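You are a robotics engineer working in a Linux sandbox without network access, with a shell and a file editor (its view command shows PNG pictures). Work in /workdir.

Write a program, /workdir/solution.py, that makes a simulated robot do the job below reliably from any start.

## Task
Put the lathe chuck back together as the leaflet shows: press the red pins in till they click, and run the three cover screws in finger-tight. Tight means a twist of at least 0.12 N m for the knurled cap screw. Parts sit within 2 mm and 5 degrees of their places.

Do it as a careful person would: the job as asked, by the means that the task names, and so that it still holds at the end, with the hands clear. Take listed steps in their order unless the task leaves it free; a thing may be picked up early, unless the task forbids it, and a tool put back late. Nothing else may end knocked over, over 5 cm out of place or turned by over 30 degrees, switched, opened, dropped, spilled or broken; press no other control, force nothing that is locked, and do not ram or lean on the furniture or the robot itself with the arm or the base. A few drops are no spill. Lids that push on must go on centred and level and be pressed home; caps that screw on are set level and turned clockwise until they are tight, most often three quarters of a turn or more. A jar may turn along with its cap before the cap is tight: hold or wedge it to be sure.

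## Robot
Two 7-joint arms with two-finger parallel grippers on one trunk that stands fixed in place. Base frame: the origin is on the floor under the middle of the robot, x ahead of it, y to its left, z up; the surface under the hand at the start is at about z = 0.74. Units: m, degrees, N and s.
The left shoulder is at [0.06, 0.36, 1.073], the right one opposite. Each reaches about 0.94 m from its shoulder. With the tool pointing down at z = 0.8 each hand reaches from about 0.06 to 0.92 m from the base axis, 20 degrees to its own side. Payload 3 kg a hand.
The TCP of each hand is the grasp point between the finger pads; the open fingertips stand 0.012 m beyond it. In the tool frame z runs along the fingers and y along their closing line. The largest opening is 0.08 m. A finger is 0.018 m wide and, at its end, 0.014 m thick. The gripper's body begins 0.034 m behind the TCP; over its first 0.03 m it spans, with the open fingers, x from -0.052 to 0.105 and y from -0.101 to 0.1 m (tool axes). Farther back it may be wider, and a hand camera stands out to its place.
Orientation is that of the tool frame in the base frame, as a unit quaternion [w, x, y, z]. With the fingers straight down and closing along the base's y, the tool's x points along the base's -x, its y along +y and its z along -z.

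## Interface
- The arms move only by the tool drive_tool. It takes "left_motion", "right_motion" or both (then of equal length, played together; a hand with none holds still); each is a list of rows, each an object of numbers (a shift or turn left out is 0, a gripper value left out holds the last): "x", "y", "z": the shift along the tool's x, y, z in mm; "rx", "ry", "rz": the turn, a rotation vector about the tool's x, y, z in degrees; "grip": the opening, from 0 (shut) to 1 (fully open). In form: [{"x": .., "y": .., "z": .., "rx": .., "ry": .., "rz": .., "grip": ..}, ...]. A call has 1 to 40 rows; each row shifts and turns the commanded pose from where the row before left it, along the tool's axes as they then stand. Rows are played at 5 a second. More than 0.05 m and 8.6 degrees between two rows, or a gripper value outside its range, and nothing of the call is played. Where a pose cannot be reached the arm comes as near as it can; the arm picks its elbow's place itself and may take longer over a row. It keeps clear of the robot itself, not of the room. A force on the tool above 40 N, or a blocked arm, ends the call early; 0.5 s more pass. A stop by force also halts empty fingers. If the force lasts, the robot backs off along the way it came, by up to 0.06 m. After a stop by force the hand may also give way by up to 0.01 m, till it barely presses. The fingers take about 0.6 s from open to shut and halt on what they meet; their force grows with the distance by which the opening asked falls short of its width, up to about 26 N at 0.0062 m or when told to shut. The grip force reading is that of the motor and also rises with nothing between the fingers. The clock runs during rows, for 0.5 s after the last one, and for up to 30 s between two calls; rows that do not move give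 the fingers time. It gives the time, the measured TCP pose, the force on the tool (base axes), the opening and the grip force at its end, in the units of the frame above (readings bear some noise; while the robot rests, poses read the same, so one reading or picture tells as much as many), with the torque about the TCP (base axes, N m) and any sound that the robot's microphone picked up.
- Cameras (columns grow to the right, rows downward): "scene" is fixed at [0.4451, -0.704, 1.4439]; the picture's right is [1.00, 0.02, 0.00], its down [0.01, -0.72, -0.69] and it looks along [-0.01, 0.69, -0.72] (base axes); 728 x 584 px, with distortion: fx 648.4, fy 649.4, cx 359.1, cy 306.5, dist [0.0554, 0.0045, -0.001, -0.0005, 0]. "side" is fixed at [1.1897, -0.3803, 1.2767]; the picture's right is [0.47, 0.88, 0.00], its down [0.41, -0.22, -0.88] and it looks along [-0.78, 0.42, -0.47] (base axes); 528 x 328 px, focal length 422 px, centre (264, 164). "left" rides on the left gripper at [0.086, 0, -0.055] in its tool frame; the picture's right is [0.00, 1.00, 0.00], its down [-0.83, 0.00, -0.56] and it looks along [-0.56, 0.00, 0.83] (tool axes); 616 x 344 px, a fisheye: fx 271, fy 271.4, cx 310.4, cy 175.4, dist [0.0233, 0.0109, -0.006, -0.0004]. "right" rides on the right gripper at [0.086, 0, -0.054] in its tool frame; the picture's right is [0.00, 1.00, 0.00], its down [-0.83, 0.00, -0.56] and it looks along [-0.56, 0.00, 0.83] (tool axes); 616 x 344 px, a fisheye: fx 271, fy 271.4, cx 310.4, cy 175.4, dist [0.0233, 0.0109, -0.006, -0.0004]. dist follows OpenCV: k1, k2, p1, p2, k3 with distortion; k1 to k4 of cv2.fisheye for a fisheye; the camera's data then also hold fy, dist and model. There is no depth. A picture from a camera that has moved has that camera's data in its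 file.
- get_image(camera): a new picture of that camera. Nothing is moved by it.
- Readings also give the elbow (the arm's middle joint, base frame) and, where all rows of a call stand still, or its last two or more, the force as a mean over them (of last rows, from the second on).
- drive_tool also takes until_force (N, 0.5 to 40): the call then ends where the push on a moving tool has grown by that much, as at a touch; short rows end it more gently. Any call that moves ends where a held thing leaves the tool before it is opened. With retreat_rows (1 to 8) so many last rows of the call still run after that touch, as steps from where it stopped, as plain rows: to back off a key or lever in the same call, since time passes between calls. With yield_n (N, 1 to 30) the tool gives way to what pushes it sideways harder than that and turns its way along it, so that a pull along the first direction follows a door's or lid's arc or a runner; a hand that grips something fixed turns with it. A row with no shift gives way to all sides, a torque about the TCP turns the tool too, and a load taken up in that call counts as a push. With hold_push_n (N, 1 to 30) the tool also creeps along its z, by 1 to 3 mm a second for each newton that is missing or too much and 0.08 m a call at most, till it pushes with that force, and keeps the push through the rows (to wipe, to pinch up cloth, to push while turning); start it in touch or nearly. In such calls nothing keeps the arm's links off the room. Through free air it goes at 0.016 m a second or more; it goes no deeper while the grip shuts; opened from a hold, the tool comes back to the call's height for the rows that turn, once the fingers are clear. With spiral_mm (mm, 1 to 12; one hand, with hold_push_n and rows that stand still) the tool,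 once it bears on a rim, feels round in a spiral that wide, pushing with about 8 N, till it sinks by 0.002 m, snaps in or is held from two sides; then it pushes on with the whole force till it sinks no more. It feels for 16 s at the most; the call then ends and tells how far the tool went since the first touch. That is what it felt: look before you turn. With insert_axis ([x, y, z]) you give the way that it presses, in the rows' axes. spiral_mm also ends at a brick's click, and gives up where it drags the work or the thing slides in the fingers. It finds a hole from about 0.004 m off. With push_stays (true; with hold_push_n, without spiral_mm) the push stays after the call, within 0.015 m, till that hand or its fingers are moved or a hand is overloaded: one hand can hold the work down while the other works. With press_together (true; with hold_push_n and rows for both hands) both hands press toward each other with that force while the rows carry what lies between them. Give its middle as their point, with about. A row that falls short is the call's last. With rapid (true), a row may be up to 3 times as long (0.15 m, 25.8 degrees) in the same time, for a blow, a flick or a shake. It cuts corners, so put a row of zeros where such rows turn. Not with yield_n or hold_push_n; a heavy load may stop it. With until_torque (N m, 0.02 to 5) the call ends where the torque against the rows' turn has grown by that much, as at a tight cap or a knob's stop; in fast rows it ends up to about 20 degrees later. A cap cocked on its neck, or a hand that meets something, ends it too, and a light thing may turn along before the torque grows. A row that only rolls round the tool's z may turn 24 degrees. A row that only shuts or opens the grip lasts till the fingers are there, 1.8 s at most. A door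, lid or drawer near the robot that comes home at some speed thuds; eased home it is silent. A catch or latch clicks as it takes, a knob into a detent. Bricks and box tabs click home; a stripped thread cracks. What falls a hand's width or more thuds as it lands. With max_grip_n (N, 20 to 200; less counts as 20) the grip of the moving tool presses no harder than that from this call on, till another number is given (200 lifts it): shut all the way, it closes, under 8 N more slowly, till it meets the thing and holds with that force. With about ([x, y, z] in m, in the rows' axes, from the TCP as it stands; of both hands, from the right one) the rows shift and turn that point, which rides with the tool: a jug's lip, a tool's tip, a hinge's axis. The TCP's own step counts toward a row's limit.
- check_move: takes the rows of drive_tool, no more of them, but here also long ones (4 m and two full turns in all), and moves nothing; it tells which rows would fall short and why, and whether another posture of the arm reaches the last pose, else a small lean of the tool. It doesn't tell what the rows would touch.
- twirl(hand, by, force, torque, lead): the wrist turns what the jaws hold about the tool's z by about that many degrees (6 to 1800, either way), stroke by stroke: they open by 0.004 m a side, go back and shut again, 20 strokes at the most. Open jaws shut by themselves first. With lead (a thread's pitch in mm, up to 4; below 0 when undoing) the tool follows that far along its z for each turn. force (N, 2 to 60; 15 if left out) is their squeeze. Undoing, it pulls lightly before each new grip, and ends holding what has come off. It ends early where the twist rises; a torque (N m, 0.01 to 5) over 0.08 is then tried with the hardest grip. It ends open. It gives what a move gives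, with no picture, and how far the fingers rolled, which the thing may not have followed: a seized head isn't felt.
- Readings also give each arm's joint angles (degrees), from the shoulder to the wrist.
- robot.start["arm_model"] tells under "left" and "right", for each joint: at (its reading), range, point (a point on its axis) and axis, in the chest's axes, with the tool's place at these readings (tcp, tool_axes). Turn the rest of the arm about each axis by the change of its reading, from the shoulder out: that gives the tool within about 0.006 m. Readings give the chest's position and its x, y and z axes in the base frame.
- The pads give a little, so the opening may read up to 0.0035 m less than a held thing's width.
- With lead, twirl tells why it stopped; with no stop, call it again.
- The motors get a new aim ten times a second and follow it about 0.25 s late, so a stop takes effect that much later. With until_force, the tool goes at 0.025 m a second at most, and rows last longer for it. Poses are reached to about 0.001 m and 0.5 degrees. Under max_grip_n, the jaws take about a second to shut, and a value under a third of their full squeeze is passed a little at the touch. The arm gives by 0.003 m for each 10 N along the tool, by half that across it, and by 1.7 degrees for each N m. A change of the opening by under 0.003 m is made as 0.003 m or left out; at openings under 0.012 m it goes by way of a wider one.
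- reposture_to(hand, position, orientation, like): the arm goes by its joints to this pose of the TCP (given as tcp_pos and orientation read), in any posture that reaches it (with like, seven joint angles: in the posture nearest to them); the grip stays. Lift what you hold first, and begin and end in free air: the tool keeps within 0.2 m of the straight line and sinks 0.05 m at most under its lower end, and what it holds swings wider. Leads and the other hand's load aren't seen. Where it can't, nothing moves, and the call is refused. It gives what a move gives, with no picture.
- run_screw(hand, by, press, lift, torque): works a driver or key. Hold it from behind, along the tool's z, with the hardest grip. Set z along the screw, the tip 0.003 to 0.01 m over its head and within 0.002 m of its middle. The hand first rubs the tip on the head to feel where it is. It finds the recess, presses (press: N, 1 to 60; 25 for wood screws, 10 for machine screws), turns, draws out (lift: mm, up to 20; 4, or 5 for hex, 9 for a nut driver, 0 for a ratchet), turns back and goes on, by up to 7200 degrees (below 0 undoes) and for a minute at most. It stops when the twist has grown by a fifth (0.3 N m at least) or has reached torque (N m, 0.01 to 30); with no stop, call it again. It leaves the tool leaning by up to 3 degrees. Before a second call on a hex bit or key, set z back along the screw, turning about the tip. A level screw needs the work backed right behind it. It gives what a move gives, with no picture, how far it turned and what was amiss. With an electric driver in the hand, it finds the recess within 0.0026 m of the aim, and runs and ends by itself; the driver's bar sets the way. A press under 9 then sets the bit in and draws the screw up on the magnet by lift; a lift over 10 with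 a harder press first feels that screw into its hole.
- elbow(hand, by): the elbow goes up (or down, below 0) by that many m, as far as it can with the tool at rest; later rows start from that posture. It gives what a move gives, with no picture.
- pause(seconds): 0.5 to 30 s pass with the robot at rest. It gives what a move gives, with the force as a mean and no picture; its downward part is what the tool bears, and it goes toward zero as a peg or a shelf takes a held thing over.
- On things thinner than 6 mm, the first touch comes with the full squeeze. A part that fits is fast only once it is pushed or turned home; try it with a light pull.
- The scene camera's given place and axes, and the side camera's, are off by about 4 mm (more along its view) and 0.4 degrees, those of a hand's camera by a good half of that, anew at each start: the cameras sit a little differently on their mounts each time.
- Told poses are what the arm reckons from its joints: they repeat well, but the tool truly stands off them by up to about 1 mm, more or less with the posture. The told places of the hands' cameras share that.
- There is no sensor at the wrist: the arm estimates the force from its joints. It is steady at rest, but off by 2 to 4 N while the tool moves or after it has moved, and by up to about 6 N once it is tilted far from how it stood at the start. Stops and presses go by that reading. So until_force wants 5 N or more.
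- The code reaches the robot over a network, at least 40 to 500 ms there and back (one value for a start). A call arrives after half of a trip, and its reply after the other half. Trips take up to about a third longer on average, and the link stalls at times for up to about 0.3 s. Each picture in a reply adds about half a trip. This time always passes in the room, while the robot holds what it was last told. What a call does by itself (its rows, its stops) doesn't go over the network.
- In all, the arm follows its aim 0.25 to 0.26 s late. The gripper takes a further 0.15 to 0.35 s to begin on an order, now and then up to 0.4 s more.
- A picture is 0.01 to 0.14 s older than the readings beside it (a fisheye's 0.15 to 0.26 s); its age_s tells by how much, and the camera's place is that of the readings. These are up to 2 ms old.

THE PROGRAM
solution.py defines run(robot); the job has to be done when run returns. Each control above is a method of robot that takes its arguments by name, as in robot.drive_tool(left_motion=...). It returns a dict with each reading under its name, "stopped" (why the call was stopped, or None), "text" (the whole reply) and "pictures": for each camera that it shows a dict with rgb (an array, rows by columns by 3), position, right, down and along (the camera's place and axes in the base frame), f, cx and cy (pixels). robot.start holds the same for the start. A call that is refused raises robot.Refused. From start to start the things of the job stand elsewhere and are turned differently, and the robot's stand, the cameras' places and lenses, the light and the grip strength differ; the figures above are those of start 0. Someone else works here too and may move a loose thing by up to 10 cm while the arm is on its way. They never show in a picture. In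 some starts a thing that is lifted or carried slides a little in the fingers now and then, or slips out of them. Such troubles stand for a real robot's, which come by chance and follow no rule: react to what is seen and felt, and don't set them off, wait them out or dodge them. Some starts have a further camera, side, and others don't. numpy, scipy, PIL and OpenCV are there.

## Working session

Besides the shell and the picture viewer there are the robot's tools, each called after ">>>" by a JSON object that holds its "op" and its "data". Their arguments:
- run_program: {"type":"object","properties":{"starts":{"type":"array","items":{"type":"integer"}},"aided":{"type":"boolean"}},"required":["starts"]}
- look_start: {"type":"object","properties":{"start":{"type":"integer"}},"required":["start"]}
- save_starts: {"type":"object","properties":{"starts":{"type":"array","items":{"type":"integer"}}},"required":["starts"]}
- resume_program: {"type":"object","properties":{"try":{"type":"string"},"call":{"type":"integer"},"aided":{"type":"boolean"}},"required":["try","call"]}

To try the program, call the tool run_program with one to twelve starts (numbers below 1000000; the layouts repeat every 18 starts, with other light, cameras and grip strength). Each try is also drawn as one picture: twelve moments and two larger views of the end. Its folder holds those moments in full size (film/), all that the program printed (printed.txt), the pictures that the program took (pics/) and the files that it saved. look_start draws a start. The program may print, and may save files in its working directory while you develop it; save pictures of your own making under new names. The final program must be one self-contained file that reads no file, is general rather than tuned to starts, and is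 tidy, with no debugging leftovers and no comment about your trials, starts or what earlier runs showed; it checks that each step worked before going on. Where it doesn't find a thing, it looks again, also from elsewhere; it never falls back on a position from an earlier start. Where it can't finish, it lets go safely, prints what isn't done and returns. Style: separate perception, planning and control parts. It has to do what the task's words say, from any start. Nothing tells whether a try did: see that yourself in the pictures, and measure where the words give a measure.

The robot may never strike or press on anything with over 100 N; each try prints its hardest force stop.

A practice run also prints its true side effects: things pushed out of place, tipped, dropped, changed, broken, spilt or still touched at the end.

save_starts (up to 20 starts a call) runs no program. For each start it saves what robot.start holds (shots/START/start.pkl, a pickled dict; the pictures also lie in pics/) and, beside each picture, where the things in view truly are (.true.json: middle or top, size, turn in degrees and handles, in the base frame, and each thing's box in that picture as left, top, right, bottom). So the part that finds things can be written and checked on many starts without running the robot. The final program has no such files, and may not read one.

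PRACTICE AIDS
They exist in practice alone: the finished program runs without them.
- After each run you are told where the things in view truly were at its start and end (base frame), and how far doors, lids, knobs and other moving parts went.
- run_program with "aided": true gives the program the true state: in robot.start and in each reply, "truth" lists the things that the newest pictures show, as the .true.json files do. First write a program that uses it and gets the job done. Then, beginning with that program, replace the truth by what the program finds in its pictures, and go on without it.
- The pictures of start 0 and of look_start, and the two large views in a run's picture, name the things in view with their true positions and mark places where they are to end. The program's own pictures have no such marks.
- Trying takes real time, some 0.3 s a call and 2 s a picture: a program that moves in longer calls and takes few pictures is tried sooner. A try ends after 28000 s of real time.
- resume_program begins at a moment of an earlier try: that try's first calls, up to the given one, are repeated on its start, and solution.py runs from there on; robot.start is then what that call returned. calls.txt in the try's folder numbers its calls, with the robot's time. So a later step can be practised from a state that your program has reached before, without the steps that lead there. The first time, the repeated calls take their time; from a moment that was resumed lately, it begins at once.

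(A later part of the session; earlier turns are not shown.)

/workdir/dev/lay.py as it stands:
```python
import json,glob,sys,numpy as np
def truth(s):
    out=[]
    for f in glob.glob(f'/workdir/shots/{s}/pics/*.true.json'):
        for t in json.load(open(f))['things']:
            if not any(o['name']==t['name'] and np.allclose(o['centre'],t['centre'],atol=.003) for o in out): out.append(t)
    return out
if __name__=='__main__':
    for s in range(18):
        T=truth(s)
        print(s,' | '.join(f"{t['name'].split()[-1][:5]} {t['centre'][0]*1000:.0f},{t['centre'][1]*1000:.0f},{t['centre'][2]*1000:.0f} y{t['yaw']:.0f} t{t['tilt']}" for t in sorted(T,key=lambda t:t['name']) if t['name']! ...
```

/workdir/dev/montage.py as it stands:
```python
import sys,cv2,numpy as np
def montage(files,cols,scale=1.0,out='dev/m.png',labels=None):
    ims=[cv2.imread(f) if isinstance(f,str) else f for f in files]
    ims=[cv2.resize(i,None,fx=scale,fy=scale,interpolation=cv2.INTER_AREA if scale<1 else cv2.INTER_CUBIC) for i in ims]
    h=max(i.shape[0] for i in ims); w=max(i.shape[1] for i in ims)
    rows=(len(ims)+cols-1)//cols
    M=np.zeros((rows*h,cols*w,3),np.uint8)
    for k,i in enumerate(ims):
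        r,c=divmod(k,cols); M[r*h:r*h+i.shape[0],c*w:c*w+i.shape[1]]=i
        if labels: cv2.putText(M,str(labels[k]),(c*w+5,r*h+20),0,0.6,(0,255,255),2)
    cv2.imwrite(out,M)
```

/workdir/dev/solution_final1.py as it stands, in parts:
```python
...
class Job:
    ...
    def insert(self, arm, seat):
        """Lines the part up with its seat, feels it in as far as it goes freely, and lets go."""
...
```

View /workdir/runs/032_start7203/film.png

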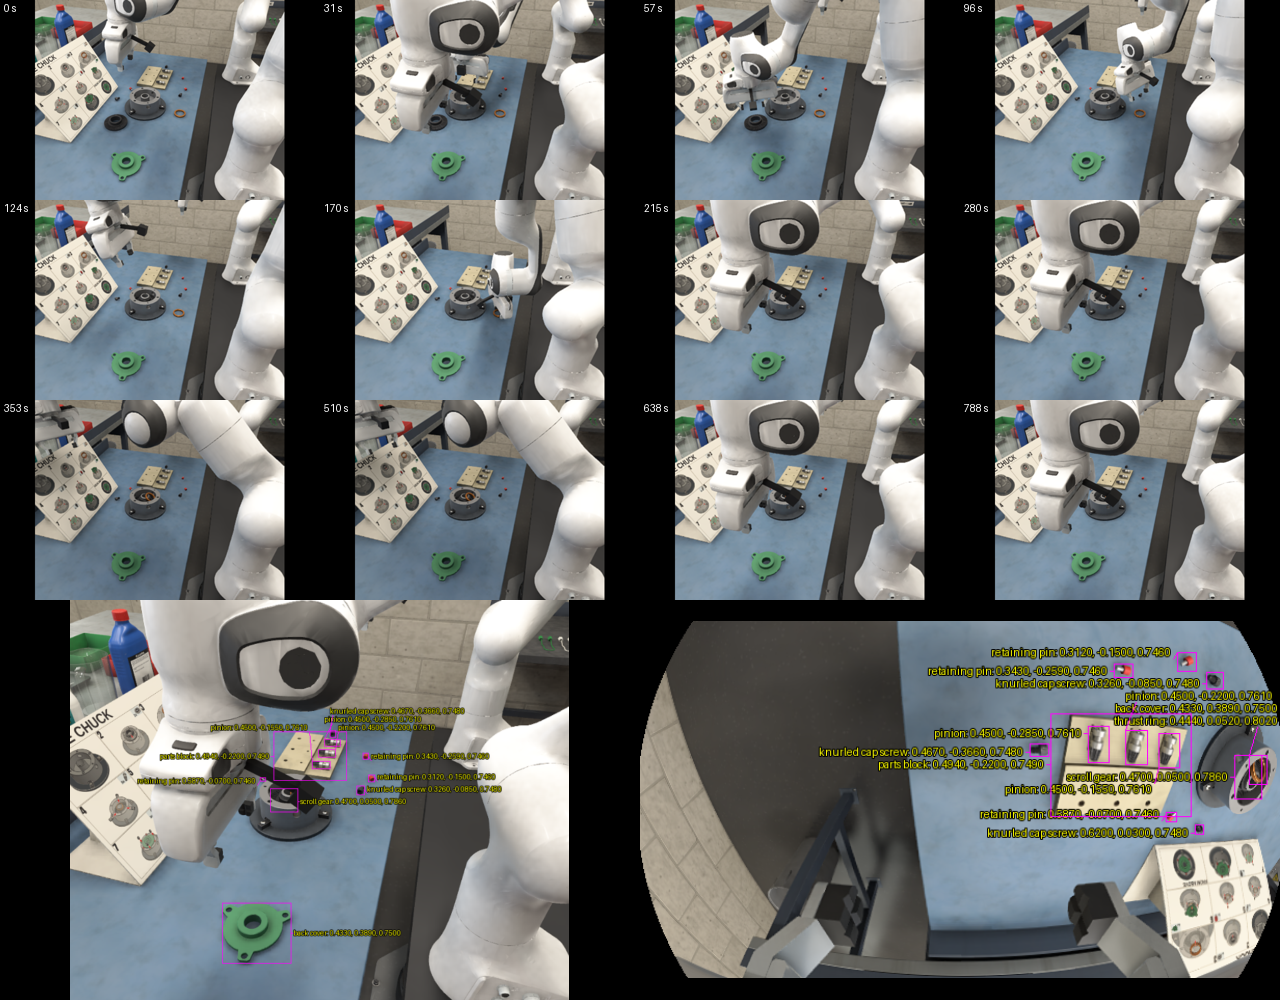

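```bash
cd /workdir; python - <<'E'
import sys; sys.path.insert(0,'dev')
from montage import montage
d='runs/032_start7203/pics/'
n=['096_left','108_left','110_left','113_left','115_left','135_left','137_left','152_left','154_left']
montage([d+x+'.png' for x in n],3,0.7,labels=n)
E
cat runs/032_start7203/pics/108_left.json | head -c 900; sed -n 20,80p dev/core.py
```

```text
{"position": [0.4118, 0.0542, 0.999], "right": [0.0009, 1.0, 0.0004], "down": [0.9616, -0.0009, 0.2745], "along": [0.2745, 0.0001, -0.9616], "f": 271.0, "cx": 310.4, "cy": 175.4, "fy": 271.4, "dist": [0.0233, 0.0109, -0.006, -0.0004], "model": "fisheye", "age_s": 0.204}@functools.cache
def true_mount(s,h): return calibrate_mount([view(f'/workdir/shots/{s}/pics/000_{h}.png',cal=False)]).pose
def view(f,opening=80.,cal=True):
    import re
    s=int(re.search(r'(?:shots/|_start)(\d+)/',f).group(1)); h='left' if 'left' in f.split('/')[-1] else 'right'; p=pic(f)
    v=View(p,told_camera_pose(p)@inverse(told_mount(s,h)),true_mount(s,h) if cal else told_mount(s,h),opening); v.file=f; return v
COL={0:(255,255,255),1:(0,255,255),2:(255,0,255),3:(255,255,0),4:(0,0,255),5:(0,255,0),6:(0,128,255)}
def overlay(v,items,size=360,margin=12,gamma=.75,box=None):
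    """items: (shape,pose) list; crops around the first"""
    pts=[];cols=[]
    for k,(sh,po) in enumerate(items):
        e=sh.outline(apply(inverse(po),place(v.pose))); P=apply(po,e.point); ok=v.sees(P); px=v.project(P)[ok]
        if k==0 and box is None:
            if not len(px): px=np.array([v.centre])
            c=(px.min(0)+px.max(0))/2; h=(px.max(0)-px.min(0)).max()/2+margin; box=(c,h)
        pts+=list(px); cols+=[(200,200,200) if a==b else COL[max(a,b) if min(a,b)==0 else a] for a,b in zip(e.inside[ok],e.outside[ok])]
    c,h=box; s=size/(2*h); M=np.array([[s,0,size/2-s*c[0]],[0,s,size/2-s*c[1]]])
    im=cv2.imread(v.file) if hasattr(v,'file') else v.rgb[...,::-1]
    im=cv2.warpAffine((255*(im/255.)**gamma).astype(np.uint8),M,(size,size),flags=cv2.INTER_CUBIC)
    for p,k in zip(pts,cols): cv2.circle(im,tuple(int(x) for x in np.round((M@np.r_[p,1])*16)),20,k,-1,cv2.LINE_AA,4)
    return im
def rim_report(shape,items,reach=3):
    """items: (view,pose). Per (z,r) circle: least-squares dz, dr."""
    G={}
    for v,po in items:
        m=match_edges(shape,po,v,reach)
        if not m: continue
        rad=unit(m.point*[1,1,0]); e=lambda d:((v.project(apply(po,m.point+d))-m.pixel)*m.normal).sum(1)
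        e0=e(0); J=np.stack([e(.1*Z)-e0,e(.1*rad)-e0],1)*10
        for p,j,r,w in zip(m.point,J,e0,m.weight):
            k=(round(p[2],2),round(np.hypot(*p[:2]),2))
            if any(abs(k[0]-z)<.01 and abs(k[1]-q)<.01 for z,q in zip(shape.z,shape.r)): G.setdefault(k,[]).append((*j,r,w))
    for k,a in sorted(G.items()):
        a=np.array(a); x=np.zeros(2)
        for _ in range(8):
            w=a[:,3]/(1+((a[:,:2]@x+a[:,2])/.7)**2); x=-np.linalg.solve((a[:,:2].T*w)@a[:,:2]+.05*np.eye(2),(a[:,:2].T*w)@a[:,2])
        print('  ',shape.name,(float(k[0]),float(k[1])),'->',np.array(k)+x,'n',len(a),'w',round(a[:,3].mean(),2))
class Run:
    def __init__(s,d):
        s.d=glob.glob(f'/workdir/runs/{d}*')[0] if not d.startswith('/') else d; s.rec=pickle.load(open(s.d+'/rec.pkl','rb'))
        s.files=[f for f in sorted(glob.glob(s.d+'/pics/*.png'),key=lambda f:int(f.split('/')[-1].split('_')[0])) if not f.split('/')[-1].startswith('000')]
        s.m={}; s.start=int(s.d.split('start')[-1].split('_')[0])
    def side(s,i): return 'left' if 'left' in s.files[i].split('/')[-1] else 'right'
    def view(s,i,mount=None,tool=None,opening='rec'):
        r=s.rec['views'][i]; v=View(pic(s.files[i]),r['tool'] if tool is None else tool,s.mount(s.side(i)) if mount is None else mount,r['opening'] if opening=='rec' else opening); v.file=s.files[i]; return v
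    def mount(s,side):
        if side not in s.m: s.m[side]=calibrate_mount([s.view(i,CAMERA_MOUNT) for i in [i for i in range(len(s.rec['views'])) if s.side(i)==side][:2]]).pose
        return s.m[side]
    def fit(s,k):
        f=s.rec['fits'][k]; return SHAPES[f['shape']],[s.view(i,m,t,o) for i,t,m,o in f['views']],f
SHAPES={sh.name:sh for sh in (PIN,SCREW,PINION,GEAR,RING,COVER,CHUCK,BLOCK,LEAFLET)}
```

View /workdir/dev/m.png

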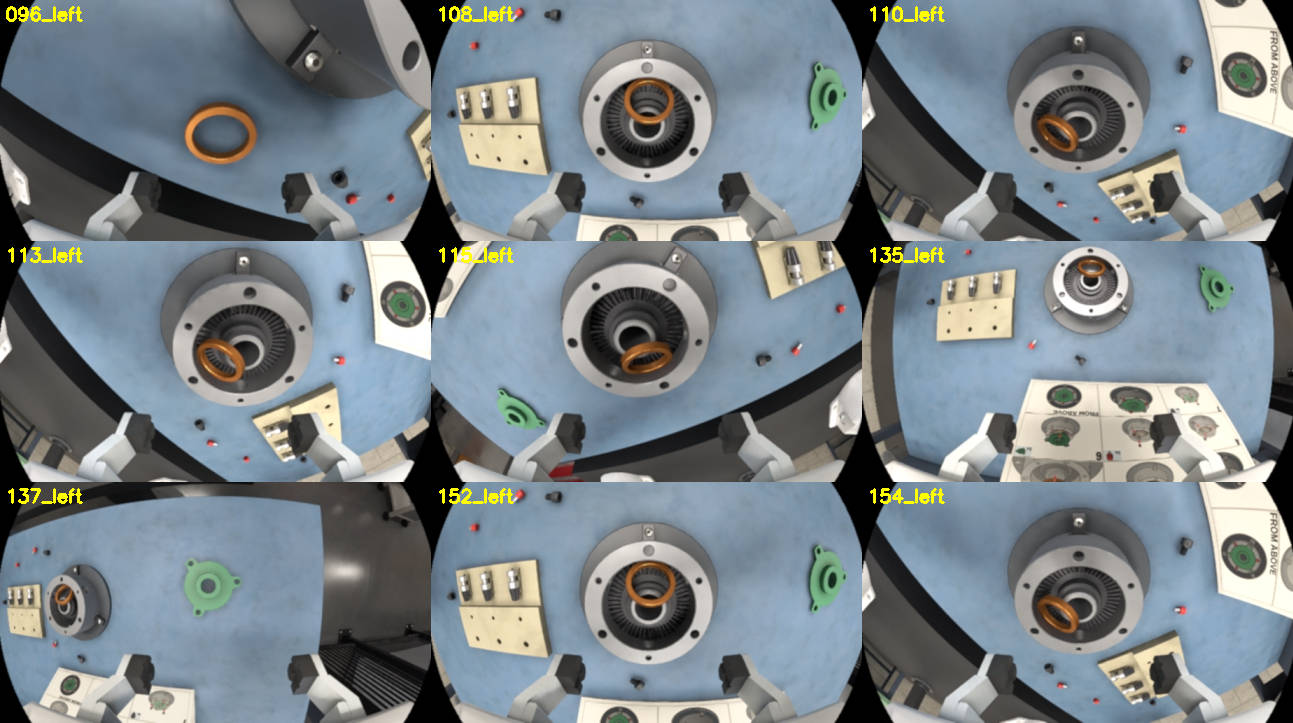

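```bash
cd /workdir && cmp solution.py dev/solution_final1.py && wc solution.py && ls runs | tail -12 && ls runs/032_start7217 runs/032_start7217/film && cat runs/032_start7217/printed.txt | tail -20
```

```text
  1982  12062 101179 solution.py
031_start3614
031_start3616
032_start7200
032_start7202
032_start7203
032_start7204
032_start7206
032_start7208
032_start7210
032_start7212
032_start7215
032_start7217
runs/032_start7217:
calls.txt
film
film.png
pics
printed.txt
solution.py

runs/032_start7217/film:
00_0s.png
01_53s.png
02_98s.png
03_147s.png
04_213s.png
05_300s.png
06_472s.png
07_649s.png
08_843s.png
09_987s.png
10_1155s.png
11_1344s.png
Setback with the screw: it is not where it was seen.
The chuck is together: the pins are pressed home and the screws are tight.
```

View /workdir/runs/032_start7217/film.png

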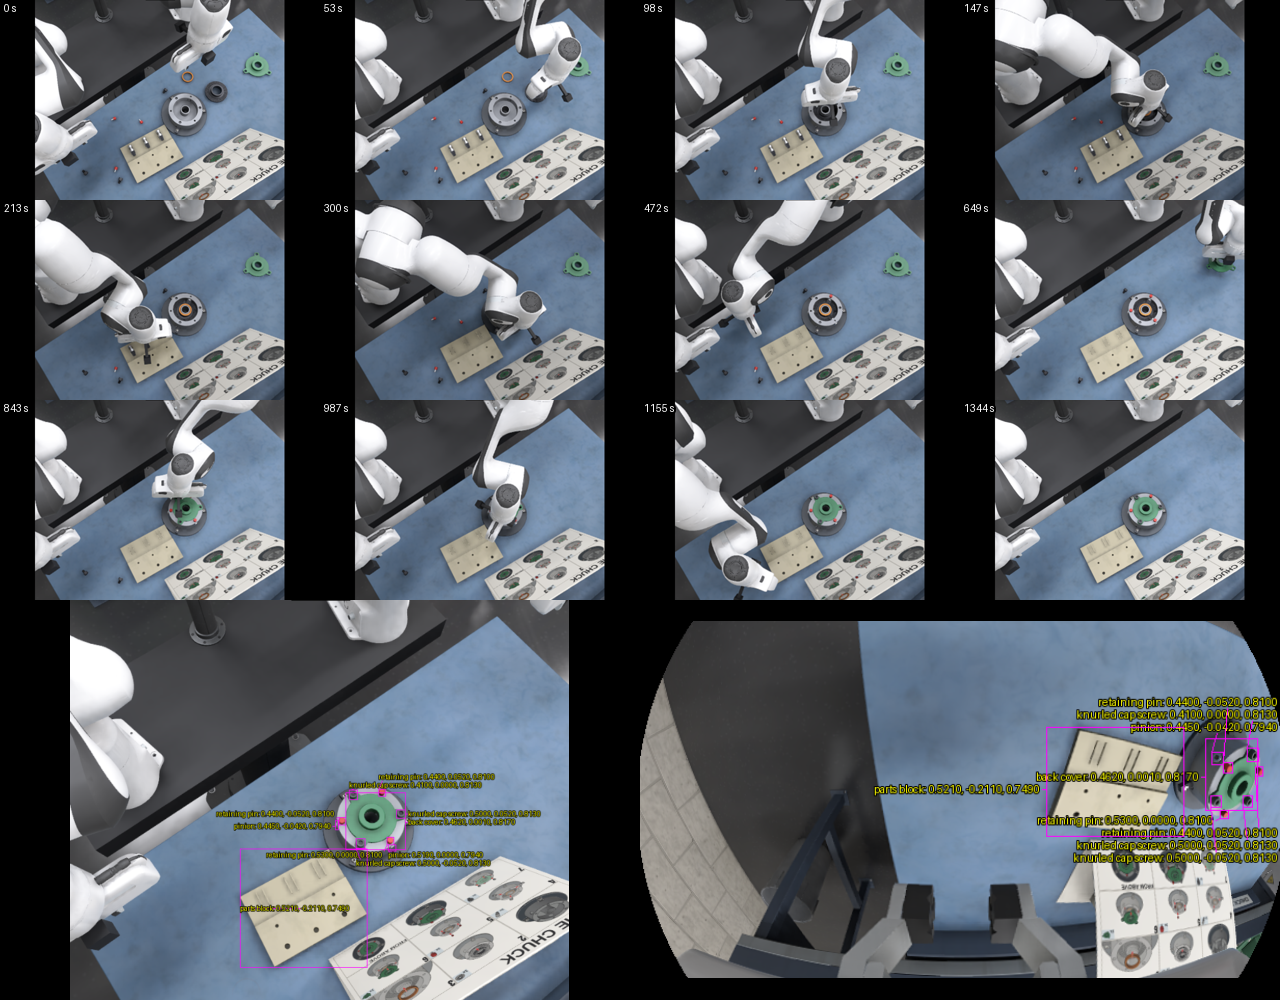

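```bash
cd /workdir && cat src/i_job.py
```

```text
# ======================================================================================================
# The job
# ======================================================================================================

class Job:
    ATTEMPTS = 11
    # Rounds of places for the left camera, mirrored for the right one: x, y, and the tool's yaw and pitch.
    OVERVIEWS = [[(420, 200, 180, 20), (660, 330, 180, 20)], [(600, 30, 180, 30), (430, 400, 180, 28)],
                 [(380, 10, 180, 15), (670, 220, 150, 22)]]

    def __init__(self, robot):
        link, self.scene = Link(robot), Scene()
        kinematics = {side: Kinematics(robot.start, side) for side in ("left", "right")}
        self.planner = Planner(self.scene, [model.pivots[0] for model in kinematics.values()])
        self.left, self.right = self.arms = [Arm(link, self.planner, *item) for item in kinematics.items()]
        self.left.other, self.right.other = self.right, self.left
        self.seats = ([Seat(GEAR), Seat(RING)] + [Seat(shape, angle) for shape in (PINION, PIN) for angle in PIN_ANGLES]
                      + [Seat(COVER, SCREW_ANGLES[0])] + [Seat(SCREW, angle) for angle in SCREW_ANGLES])

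    def run(self):
        for seat in self.seats:
            earlier = self.seats[:self.seats.index(seat)]
            if all(other.done or other.shape is seat.shape for other in earlier):
                self.persist(seat)
        self.clear_hands()
        for seat in self.seats:
            if not seat.done:
                print("Not done: the %s at %d degrees round the chuck." % (seat.shape.name, seat.angle))
        if all(seat.done for seat in self.seats):
            print("The chuck is together: the pins are pressed home and the screws are tight.")

    def persist(self, seat):
        """Fits one part, looking afresh and trying again after each setback."""
        lost = False
        for attempt in range(self.ATTEMPTS):
            try:
                if attempt:
                    self.recover(seat, attempt, lost)
                elif not self.scene.loose(seat.shape):
                    self.survey(seat.shape, rounds=1)
                return self.fit(seat)
            except (Setback, ValueError) as setback:  # numpy raises ValueError on a picture with nothing to fit
                print("Setback with the %s: %s." % (seat.shape.name, setback))
                lost = isinstance(setback, Lost)
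        self.clear_hands()

    def recover(self, seat, attempt, lost):
        """Frees the hands, and looks for a part that is astray: on the chuck if it may be there, then on the table."""
        astray = seat.part is None and not any(arm.load for arm in self.arms)
        fell_on_chuck = lost and any(self.scene.over_chuck(place(arm.tool), 50) for arm in self.arms)
        self.clear_hands()
        if astray and self.left.chuck is not None and (fell_on_chuck or attempt % 4 == 0) and self.search_chuck(seat):
            return
        if seat.part is None and (astray or not self.scene.loose(seat.shape)):
            self.survey(seat.shape, rounds=1 + attempt // 3)

    def clear_hands(self):
        """Leaves tight places, lays down what the hands hold, and parks them."""
        for action in (self.back_out, self.empty_hand, Arm.park, self.let_go):
            for arm in sorted(self.arms, key=lambda arm: arm.load is not None):
                try:
                    action(arm)
                except Setback as setback:
                    print("Setback while clearing the hands: %s." % setback)

    @staticmethod
    def back_out(arm):
        if arm.load is None and arm.way_out and arm.opening > 2.5:
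            arm.grip(min(arm.opening + 7, FULL_OPENING))
        arm.withdraw()

    def empty_hand(self, arm):
        if arm.load:
            arm.take_turn()
            self.set_down(arm)

    @staticmethod
    def let_go(arm):
        """The last resort for a load: it is lowered where the hand is, until it touches."""
        if arm.load:
            arm.way_out = [arm.tool]
            arm.feel(raised(arm.tool, TABLE - arm.tool[2, 3]), 6, 10)
            arm.release(min(arm.opening + 10, FULL_OPENING))
            arm.withdraw()

    # ---- looking ----

    def survey(self, needed, rounds):
        """Looks over the table, from further places as long as the chuck or the part needed is missing."""
        wanted, views = Counter(seat.shape for seat in self.seats if seat.part is None), []
        if self.scene.chuck is None:
            for arm in self.arms:
                if arm.tool[2, 3] < 1060:
                    arm.move(raised(arm.tool, 1070 - arm.tool[2, 3]))
        for done, spots in enumerate(self.OVERVIEWS, 1):
            for arm in sorted(self.arms, key=lambda arm: arm.parked):
                views += self.overview(arm, spots)
            read_scene(self.scene, views, wanted)
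            if done >= rounds and self.scene.loose(needed) and self.scene.leaflet is not None:
                break
        if not self.scene.loose(needed):
            raise Setback("it is nowhere to be seen")
        for arm in sorted(self.arms, key=lambda arm: arm.parked):
            if arm.chuck is None:
                self.measure_chuck(arm)

    @staticmethod
    def overview(arm, spots):
        arm.take_turn()
        arm.grip(FULL_OPENING)
        views = []
        for x, y, yaw, pitch in spots:
            tool = downward(np.zeros(3), yaw * arm.sign, pitch)
            arm.travel(frame(origin=vector(x, y * arm.sign, 1145) - place(tool @ arm.mount)) @ tool)
            views.append(arm.look())
        if arm.mount_score < 0.65:
            fit = calibrate_mount(views)
            if fit.score > arm.mount_score:
                arm.mount, arm.mount_score = fit.pose, fit.score
        for view in views:
            view.mount = arm.mount
        return views

    def measure_chuck(self, arm):
        """Each arm measures the chuck for itself, so that its own errors drop out."""
        views = arm.close_views(place(self.scene.chuck), (160, 200))
        fit = locate_chuck(self.scene.chuck, views, (0, 60) if arm.other.chuck is None else (0,))
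        if fit.score < CHUCK.least_score:
            if arm.other.chuck is None:
                self.scene.chuck = None
            raise Setback("the chuck is not where it seemed to be")
        arm.chuck = self.scene.chuck = fit.pose

    def search_chuck(self, seat):
        """Tells whether the seat's part is found on the chuck, in its seat or out of it."""
        arm, expected = seat.arm or self.left, seat.pose(self.scene.chuck, seat.let_go)
        views = arm.close_views(place(expected), (170, 210))
        part = find_on_chuck(self.scene, seat.shape, views, expected)
        if part:
            self.scene.parts.append(part)
            if seat.holds(part, self.scene.chuck):
                seat.arm, seat.part, part.fitted = arm, part, True
        return part is not None

    def inspect(self, arm, part):
        views = arm.close_views(part.centre, (190, 240) if isinstance(part.shape, Disc) else (140, 180, 230), [part])
        if not locate(self.scene, part, views):
            self.scene.parts.remove(part)
            self.scene.dismissed.append((part.shape, part.centre))
            raise Setback("it is not where it was seen")

    def inspect_with_either(self, arm, part):
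        """Has the other arm look if this one cannot; returns the one that did."""
        with suppress(NoWay):
            self.inspect(arm, part)
            return arm
        self.scene.dismissed.append((part.shape, part.centre))
        self.inspect(arm.other, part)
        return arm.other

    def check_hold(self, arm):
        """Looks at how the part sits in the fingers now."""
        shape, held = arm.load
        fit = locate_held(shape, arm.look(), held)
        if fit.score < GLANCE_SCORE:
            raise Setback("it cannot be made out in the fingers")
        arm.load = shape, fit.pose

    # ---- fetching ----

    def fetch(self, seat):
        """Ends with a part for the seat in a hand, held the way it goes in; returns that arm."""
        part = self.scene.easiest(seat.shape)
        arm = self.left if part.centre[1] > (150 if seat.shape in (PIN, SCREW) else 0) else self.right
        try:
            for _ in range(4):
                arm = self.inspect_with_either(arm, part)
                grasp = plan_grasp(self.planner, [arm, arm.other], part, seat)
                if grasp.arm is not arm:
                    arm = grasp.arm
                    self.inspect(arm, part)
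                    grasp = plan_grasp(self.planner, [arm], part, seat)
                self.pick(grasp, part)
                if grasp.direct:
                    return self.hand_over(arm, seat) if seat.shape in (PIN, SCREW) else arm
                part = self.set_down(arm)
            raise Setback("it will not lie so that it can be taken")
        except Setback:
            self.scene.troubles.append(part.centre)
            raise

    def pick(self, grasp, part):
        arm, hover = grasp.arm, raised(grasp.tool, HOVER)
        arm.grip(grasp.opening)
        arm.travel(hover)
        arm.settle(hover, 1.5)
        if self.scene.trouble_with(part) < 2 and has_moved(self.scene, part, arm.look()):
            raise Setback("it has been moved")
        arm.way_out = [hover]
        self.scene.misses.append(grasp.tool)
        if arm.feel(raised(grasp.tool, 10), 10, 5) > 3 or arm.feel(grasp.tool, 8, 2) > 1.6:
            raise Setback("the fingers met something on the way down")
        held = inverse(arm.tool) @ part.pose
        if not arm.close_on(grasp.width):
            raise Setback("the fingers closed to %.1f mm, which is not its width" % arm.opening)
        held[1, 3] -= apply(held, part.shape.head * Z)[1]
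        arm.load = part.shape, held
        self.scene.parts.remove(part)
        arm.withdraw()
        self.scene.misses.pop()

    def set_down(self, arm):
        """Lays the load on the table; returns it as a loose part."""
        tool = plan_set_down(self.planner, arm)
        arm.travel(raised(tool, HOVER))
        arm.way_out = [raised(tool, HOVER)]
        arm.feel(raised(tool, -1), 6)
        part = Part(arm.load[0], arm.tool @ arm.load[1])
        arm.release(min(arm.opening + 10, FULL_OPENING))
        arm.withdraw()
        self.scene.parts.append(part)
        return part

    def hand_over(self, holder, seat):
        """The other hand takes the pin or screw by its head, so that it points along that hand's fingers."""
        taker, shape = holder.other, seat.shape
        offer, take = plan_meeting(self.planner, holder, place(seat.pose(self.scene.chuck)))
        holder.travel(offer)
        holder.settle(offer, 1.5)
        offered = holder.tool @ holder.load[1]
        taker.grip(shape.width + 8)
        taker.travel(offered @ take @ shift(z=-70))
        taker.way_out, holder.way_out = [taker.tool], [holder.tool @ shift(z=-50)]
        for _ in range(3):
            taker.move(offered @ take @ shift(z=-22), 15)
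            expected, fit = offered, locate_offered(shape, taker.look(), offered, holder.tool)
            if fit.score < GLANCE_SCORE:
                raise Setback("the other hand cannot make it out")
            offered = fit.pose
            holder.load = shape, inverse(holder.tool) @ offered
            if np.abs(difference(expected, offered)[:5]).max() < 2:
                break
        taker.move(offered @ take @ shift(z=-14))
        if taker.feel(offered @ take, 8, 2) > 1.6 or not taker.close_on(shape.width):
            raise Setback("the other hand did not get hold of it")
        held = inverse(taker.tool) @ offered @ take @ shift(z=HEAD_GRIP)
        held[1, 3] = 0
        holder.release(22)
        taker.load, taker.way_out = (shape, held), []
        holder.withdraw()
        taker.take_turn()
        return taker

    # ---- fitting ----

    def fit(self, seat):
        if seat.part is None:
            seat.arm = self.fetch(seat)
            self.insert(seat.arm, seat)
        finish = {PINION: self.push_pinion, PIN: self.press_pin, COVER: self.check_cover, SCREW: self.run_screw_in}
        if seat.shape in finish:
            finish[seat.shape](seat.arm, seat)
        seat.done = True
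        for arm in self.arms:
            arm.withdraw()

    def insert(self, arm, seat):
        """Lines the part up with its seat, feels it in as far as it goes freely, and lets go."""
        def tool(short):
            return seat.pose(arm.chuck, short) @ turn(Z, roll) @ inverse(arm.load[1])

        def short_of_let_go():
            return (place(tool(seat.let_go)) - place(arm.tool)) @ way

        if seat.shape is SCREW:
            yaw, stroke = plan_stroke(self.planner, arm, seat)
            roll = yaw_of(seat.pose(arm.chuck)) - yaw
        else:
            cost = placing_costs(self.planner, arm, seat, arm.load[1][None], slack=1.5)[0]
            if not np.isfinite(cost).any():
                raise Setback("the hand cannot reach its place")
            roll = seat.rolls[cost.argmin()]
        way = unit(place(tool(0)) - place(tool(1)))
        arm.travel(tool(seat.entry + 5))
        arm.way_out = [arm.tool, raised(arm.tool, 25)]
        self.check_hold(arm)
        arm.move(tool(seat.entry + 1))
        arm.settle(tool(seat.entry - 2))
        beyond = 0 if seat.shape is PINION else 2
        arm.feel(tool(seat.let_go - beyond), 8, 2.5)
        if short_of_let_go() > 1.8:
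            arm.search(way, 10, 4)
            arm.feel(tool(seat.let_go - beyond), 8, 2.5)
        if short_of_let_go() > 1.8:
            raise Setback("it stuck %.1f mm short of its place" % short_of_let_go())
        if seat.shape is SCREW:
            self.start_thread(arm, stroke)
        arm.release(seat.release_opening)
        seat.part = Part(seat.shape, seat.pose(self.scene.chuck), fitted=True)
        self.scene.parts.append(seat.part)

    def unseat(self, seat, reason):
        self.scene.parts.remove(seat.part)
        seat.part = None
        raise Lost(reason)

    def come_to(self, arm, pose, opening):
        """Brings the fingers to a pose at the chuck, from close by or from anywhere."""
        if not arm.way_out:
            arm.take_turn()
            arm.grip(opening)
            arm.travel(raised(pose, 25))
        arm.way_out = [pose, raised(pose, 25)]
        arm.settle(pose, 1.2)
        arm.grip(opening)

    def push_pinion(self, arm, seat):
        """Pushes the pinion home with the side of the shut fingers."""
        def tool(short):
            return downward(place(seat.pose(arm.chuck, short + PAD_HALF)) + 5.5 * Z, yaw)

        yaws = yaw_of(arm.chuck) + seat.angle + np.array([0, 180])
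        yaw = yaws[np.abs(wrap(yaws - yaw_of(arm.tool))).argmin()]
        self.come_to(arm, tool(seat.let_go + 5), 0)
        short = arm.feel(tool(-4), 14, 2) - 4
        if short < -1.4:
            self.unseat(seat, "it is not in its bore")
        if short > 1.5:
            raise Setback("it stands %.1f mm out of its bore" % short)

    def head_height(self, arm, seat, yaw):
        """Feels with the shut fingertips how far the head of a pin or screw stands above where it is to end."""
        self.come_to(arm, seat.fingertips(arm.chuck, seat.let_go + 5, yaw), 0)
        height = arm.feel(seat.fingertips(arm.chuck, -4, yaw), 7, 1.5) - 4
        arm.move(arm.way_out[0])
        if height < -2.5:
            self.unseat(seat, "it is not in its hole")
        return height

    def press_pin(self, arm, seat):
        """Presses the pin, harder each time, until it has clicked down."""
        yaw = yaw_of(arm.tool) if arm.way_out else 180
        height, clicked = self.head_height(arm, seat, yaw), False
        if not (3.6 < height < 8.5 or abs(height) < 1.2):
            self.unseat(seat, "it does not stand in its hole")
        for step, force in ((1, 34), (2, 39), (3, 39), (4, 39)):
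            arm.drive(arm.rows_to(seat.fingertips(arm.chuck, -30, yaw), step), until_force=force)
            clicked = clicked or arm.link.heard("snap")
            if self.head_height(arm, seat, yaw) < (2.2 if clicked else 0.8):
                return
        raise Setback("it does not click down")

    def check_cover(self, arm, seat):
        """Looks whether the cover lies flat with its ears over the holes; if not, it counts as loose again."""
        arm.withdraw()
        home, cover = seat.pose(arm.chuck), seat.part
        fit = locate_disc(cover, arm.close_views(place(home), (170, 210), [cover]))
        error = wrap(difference(home, fit.pose), 120)
        if fit.score < COVER.least_score:
            self.unseat(seat, "it is not on the chuck")
        if np.abs(error).max() > 1.7:
            cover.pose, cover.fitted, seat.part = fit.pose, False, None
            raise Setback("it does not lie in its place")

    def start_thread(self, arm, stroke):
        """The first stroke, about the screw's own axis however it sits in the fingers."""
        axis, angles = place(arm.tool @ arm.load[1]), np.arange(8, stroke + 1, 8)
        arm.drive(arm.rows_through(upright(axis - vector(z=angles * SCREW_PITCH / 360), -angles)
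                                   @ frame(origin=-axis) @ arm.tool), until_torque=0.3)

    def run_screw_in(self, arm, seat):
        """Turns the screw in until its head is felt to be down, and then until it is measured to be tight."""
        yaw, stroke = plan_stroke(self.planner, arm, seat)
        for leeway in (1.2, 1.2, 2, 2):
            height = self.head_height(arm, seat, yaw_of(arm.tool) if arm.way_out else yaw)
            if height > leeway:
                self.run_down(arm, seat, yaw, stroke, height)
            elif self.tighten(arm, seat, yaw, height):
                return
        raise Setback("it does not get tight")

    def run_down(self, arm, seat, yaw, stroke, height):
        """Turns the screw by a little more than its head has left to go."""
        for _ in range(2 + int(2000 / stroke)):
            self.regrip(arm, seat, yaw, max(height - 1.5, -0.3))
            arm.drive([{"rz": 24, "z": 24 * SCREW_PITCH / 360}] * (stroke // 24), until_torque=0.5)
            height -= ((yaw + 10 - yaw_of(arm.tool)) % 360 - 10) * SCREW_PITCH / 360
            arm.release(seat.release_opening)
            if height < -0.5:
                break

    def tighten(self, arm, seat, yaw, height):
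        """Twists till the pads slip, easing to a halt; tells whether the screw has twice borne the twist asked for.
        The pads bite hardest just before one of the head's six corners, so the strokes vary until they end there."""
        length, borne = 22, 0
        for _ in range(14):
            self.regrip(arm, seat, yaw, height - 0.9)
            arm.drive([{"rz": (length - 4) / 6}] * 6 + [{"rz": 0.5}] * 8)
            if arm.release(seat.release_opening) >= TIGHT:
                borne += 1
            else:
                length = 10 + (length + 3) % 60
            if borne == 2:
                return True
        return False

    def regrip(self, arm, seat, yaw, height):
        """Swings the open fingers back to this yaw, and shuts them on a screw head that stands at this height."""
        pose = downward(place(seat.pose(arm.chuck, height)) + HEAD_GRIP * Z, yaw)
        arm.grip(seat.release_opening)
        back = (yaw - yaw_of(arm.tool) + 30) % 360 - 30
        count = int(np.ceil(abs(back) / 24))
        if count:
            arm.drive([{"rz": float(-back / count)}] * count)
        arm.way_out = [raised(pose, 35)]
        arm.settle(pose, 0.9)
        if not arm.close_on(SCREW.width):
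            self.unseat(seat, "it is not in its hole")


def run(robot):
    Job(robot).run()
```

```bash
cd /workdir && ls runs/032_start7217/pics | grep png | tr '\n' ' ' | cut -c1-1500; echo; cat dev/montage.py; cat src/e_close.py
```

```text
000_left.png 000_right.png 000_scene.png 000_side.png 004_left.png 007_left.png 011_right.png 013_right.png 018_right.png 021_right.png 025_left.png 027_left.png 030_left.png 032_left.png 036_left.png 047_left.png 059_left.png 062_left.png 066_right.png 069_right.png 072_right.png 082_right.png 096_right.png 098_right.png 102_right.png 111_right.png 127_right.png 130_right.png 133_right.png 141_right.png 156_right.png 158_right.png 162_right.png 170_right.png 185_right.png 187_right.png 191_left.png 193_left.png 196_left.png 208_right.png 219_right.png 247_right.png 250_right.png 255_left.png 257_left.png 260_left.png 271_right.png 282_right.png 303_right.png 305_right.png 308_right.png 317_left.png 328_left.png 352_left.png 354_left.png 357_left.png 365_left.png 374_left.png 376_left.png 380_right.png 385_right.png 389_right.png 403_right.png 405_right.png 408_right.png 417_left.png 428_left.png 495_right.png 497_right.png 500_right.png 509_left.png 520_left.png 583_right.png 585_right.png 589_left.png 591_left.png 594_right.png 597_right.png 599_right.png 601_right.png 604_right.png 616_right.png 618_right.png 622_right.png 633_left.png 643_left.png 

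import sys,cv2,numpy as np
def montage(files,cols,scale=1.0,out='dev/m.png',labels=None):
    ims=[cv2.imread(f) if isinstance(f,str) else f for f in files]
    ims=[cv2.resize(i,None,fx=scale,fy=scale,interpolation=cv2.INTER_AREA if scale<1 else cv2.INTER_CUBIC) for i in ims]
    h=max(i.shape[0] for i in ims); w=max(i.shape[1] for i in ims)
    rows=(len(ims)+cols-1)//cols
    M=np.zeros((rows*h,cols*w,3),np.uint8)
    for k,i in enumerate(ims):
        r,c=divmod(k,cols); M[r*h:r*h+i.shape[0],c*w:c*w+i.shape[1]]=i
        if labels: cv2.putText(M,str(labels[k]),(c*w+5,r*h+20),0,0.6,(0,255,255),2)
    cv2.imwrite(out,M)
# ======================================================================================================
# Perception: close looks at single things
# ======================================================================================================

GLANCE_SCORE = 0.17  # how well a part has to fit a single picture, where its pose is nearly known
CLUTTER_SCORE = 0.4  # how well a rod has to fit among the chuck's many edges


def settled(scene, shape, pose):
    """A fitted pose, laid level if it is nearly so, and not sunk into what is under it."""
    if isinstance(shape, Disc):
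        rest = scene.support(place(pose)[None])[0]
        flat = angle_between(axis_of(pose), Z) < 2.5
        return upright(vector(*pose[:2, 3], max(pose[2, 3], rest)), yaw_of(pose)) if flat else pose
    head, rise = apply(pose, shape.head * Z), 90 - angle_between(axis_of(pose), Z)
    rest = scene.support(head[None])[0] + shape.radius
    if scene.block is not None and level_distance(apply(cradles(scene.block), shape.head * Z), head).min() < 6:
        rest = TABLE + CRADLE_HEIGHT
    if abs(rise) < 9 and head[2] < rest + 3:
        head[2], rise = np.clip(head[2], rest, rest + 0.8), 0
    return lying(head, yaw_of(pose, 2), rise) @ shift(z=-shape.head)


def rod_guesses(scene, shape, views, centre, span):
    """The likeliest poses of a rod that lies or stands within `span` of a place."""
    spots = centre + vector(*combinations(*2 * [np.arange(-span, span + 1, 2.5)]))
    spots[:, 2] = scene.support(spots)
    base, guesses = vector(*centre[:2], np.median(spots[:, 2])), []
    flat = lying(base + shape.radius * Z, np.arange(0, 360, 12)) @ shift(z=-shape.middle)
    for pose in list(flat) + [lying(base - shape.back * Z, 0, 90), lying(base + shape.tip * Z, 0, -90)]:
        score = scan(shape, views, pose, spots - base)
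        guesses.append((score.max(), frame(origin=spots[score.argmax()] - base) @ pose))
    return [pose for _, pose in sorted(guesses, key=lambda guess: -guess[0])[:12]]


def locate_rod(scene, part, views):
    """Finds the head first, lying or standing, then tries every way in which the rod may point from there."""
    def refined(guesses, reach):
        return best_fit(shape, views, guesses, (4, 4, 4, 15, 15, 0.01), reach, shift(z=shape.head))

    shape = part.shape
    rough = refined(rod_guesses(scene, shape, views, part.centre, shape.tip / 2 + 8) + [part.pose], 4)
    yaw, rise = combinations(range(0, 360, 20), (0, 30, -25, 55))
    guesses = lying(apply(rough.pose, shape.head * Z), np.r_[yaw, 0], np.r_[rise, 90]) @ shift(z=-shape.head)
    return refined(np.concatenate([guesses, [rough.pose, settled(scene, shape, rough.pose)]]), 3.5)


def locate_disc(part, views):
    nudges = np.vstack([np.zeros(3), 6 * heading(np.arange(0, 360, 60))])
    nudge, yaw = combinations(range(len(nudges)), range(0, 120, 10) if part.shape is COVER else [0])
    return best_fit(part.shape, views, part.pose @ upright(nudges[nudge], yaw), (4, 4, 3, 3, 3, 5), 6)


def fit_part(scene, part, views):
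    return locate_disc(part, views) if isinstance(part.shape, Disc) else locate_rod(scene, part, views)


def find_on_chuck(scene, shape, views, expected):
    """A part that was lost over the chuck: in the pose expected, or anywhere on top."""
    def new(pose):
        return all(np.linalg.norm(place(pose) - place(part.pose)) > 15 for part in scene.parts if part.shape is shape)

    centres = apply(scene.chuck, vector(*combinations(*2 * [np.arange(-75, 76, 50)])))
    if isinstance(shape, Disc):
        guesses = upright(centres / 2 + place(expected) / 2)
    else:
        guesses = [pose for centre in centres for pose in rod_guesses(scene, shape, views, centre, 25)[:4]]
    rough = [fit_shape(shape, views, guess, (4, 4, 4, 15, 15, 5), (6, 3, 1.5), shift(z=shape.head))
             for guess in guesses if new(guess)]
    fits = [fit_part(scene, Part(shape, fit.pose), views) for fit in sorted(rough, key=lambda fit: -fit.score)[:4]]
    kept = fit_shape(shape, views, expected, np.full(6, 1.5))
    fits.append(kept._replace(score=1.2 * kept.score))
    best = max((fit for fit in fits if new(fit.pose)), key=lambda fit: fit.score, default=None)
    least = CLUTTER_SCORE if isinstance(shape, Rod) else shape.least_score
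    return Part(shape, best.pose) if best and best.score > least else None


def locate(scene, part, views):
    """Brings a part's pose, and the block's if that is in view, up to date; tells whether the part is there."""
    if scene.block is not None and level_distance(part.centre, place(scene.block)) < BLOCK_SIZE[1]:
        fit = fit_shape(BLOCK, views, scene.block, (3, 3, 0.01, 0.01, 0.01, 1.5))
        if fit.score > BLOCK.least_score:
            scene.block = fit.pose
    fit = fit_part(scene, part, views)
    if fit.score < part.shape.least_score:
        return False
    part.pose = settled(scene, part.shape, fit.pose)
    return True


def has_moved(scene, part, view):
    """Whether a picture in which the part should show fails to show it there."""
    fit = fit_shape(part.shape, [view], part.pose, np.full(6, 1.5), (4, 2, 1.2), shift(z=part.shape.middle))
    moved = np.linalg.norm(apply(fit.pose, part.shape.middle * Z) - part.centre)
    return (fit.score < GLANCE_SCORE or moved > 2.5) and scene.sight(place(view.pose), part.centre, [part]) > 3


def locate_chuck(guess, views, turns):
    return best_fit(CHUCK, views, guess @ turn(Z, turns), (3, 3, 3, 0.01, 0.01, 2), reach=4)


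def locate_gripped(shape, view, pose, holder, play, across):
    """A part between the pads of the tool `holder`: within `play` of this pose, unless it has plainly slid out
    (or across, by so much) or drooped."""
    pads = holder @ shift(z=FINGERTIP / 2)
    pivot, lever = inverse(pose) @ pads, apply(inverse(pads) @ pose, shape.middle * Z)[0]
    kept = fit_shape(shape, [view], pose, play, (5, 3, 2, 1.5, 1.2), pivot)
    x, z, droop = combinations(across, (0, 2, 4, 6, 8), np.arange(0, min(2 * abs(lever), 14) + 1, 7) * -np.sign(lever))
    guesses = pads @ shift(x, 0, z) @ turn(Y, droop) @ inverse(pads) @ pose
    spread = np.maximum(play, (0, 0, 1.5, 0, min(abs(lever), 4), 0))
    slid = max((fit_shape(shape, [view], guess, spread, (3, 2, 1.2, 1.2), pivot) for guess in guesses),
               key=lambda fit: fit.evidence)
    return slid if slid.evidence > 1.35 * kept.evidence else kept


def locate_offered(shape, view, pose, holder):
    """The pose of a pin or screw that the other hand holds out."""
    return locate_gripped(shape, view, pose, holder, (0.8, 0.8, 0.8, 2.5, 2.5, 2.5), (-3, 0, 3))


def locate_held(shape, view, held):
    """The pose of a part in the frame of the tool that holds it, and whose camera this is."""
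    view, play = view.from_tool(), (0.5, 0.3, 0.5, 1, 1.5, 1.5)
    fit = locate_gripped(shape, view, held, frame(), play, [0])
    return best_fit(shape, [view], fit.pose @ turn(Z, np.arange(-18, 19, 3)), play, 3) if shape is COVER else fit
```

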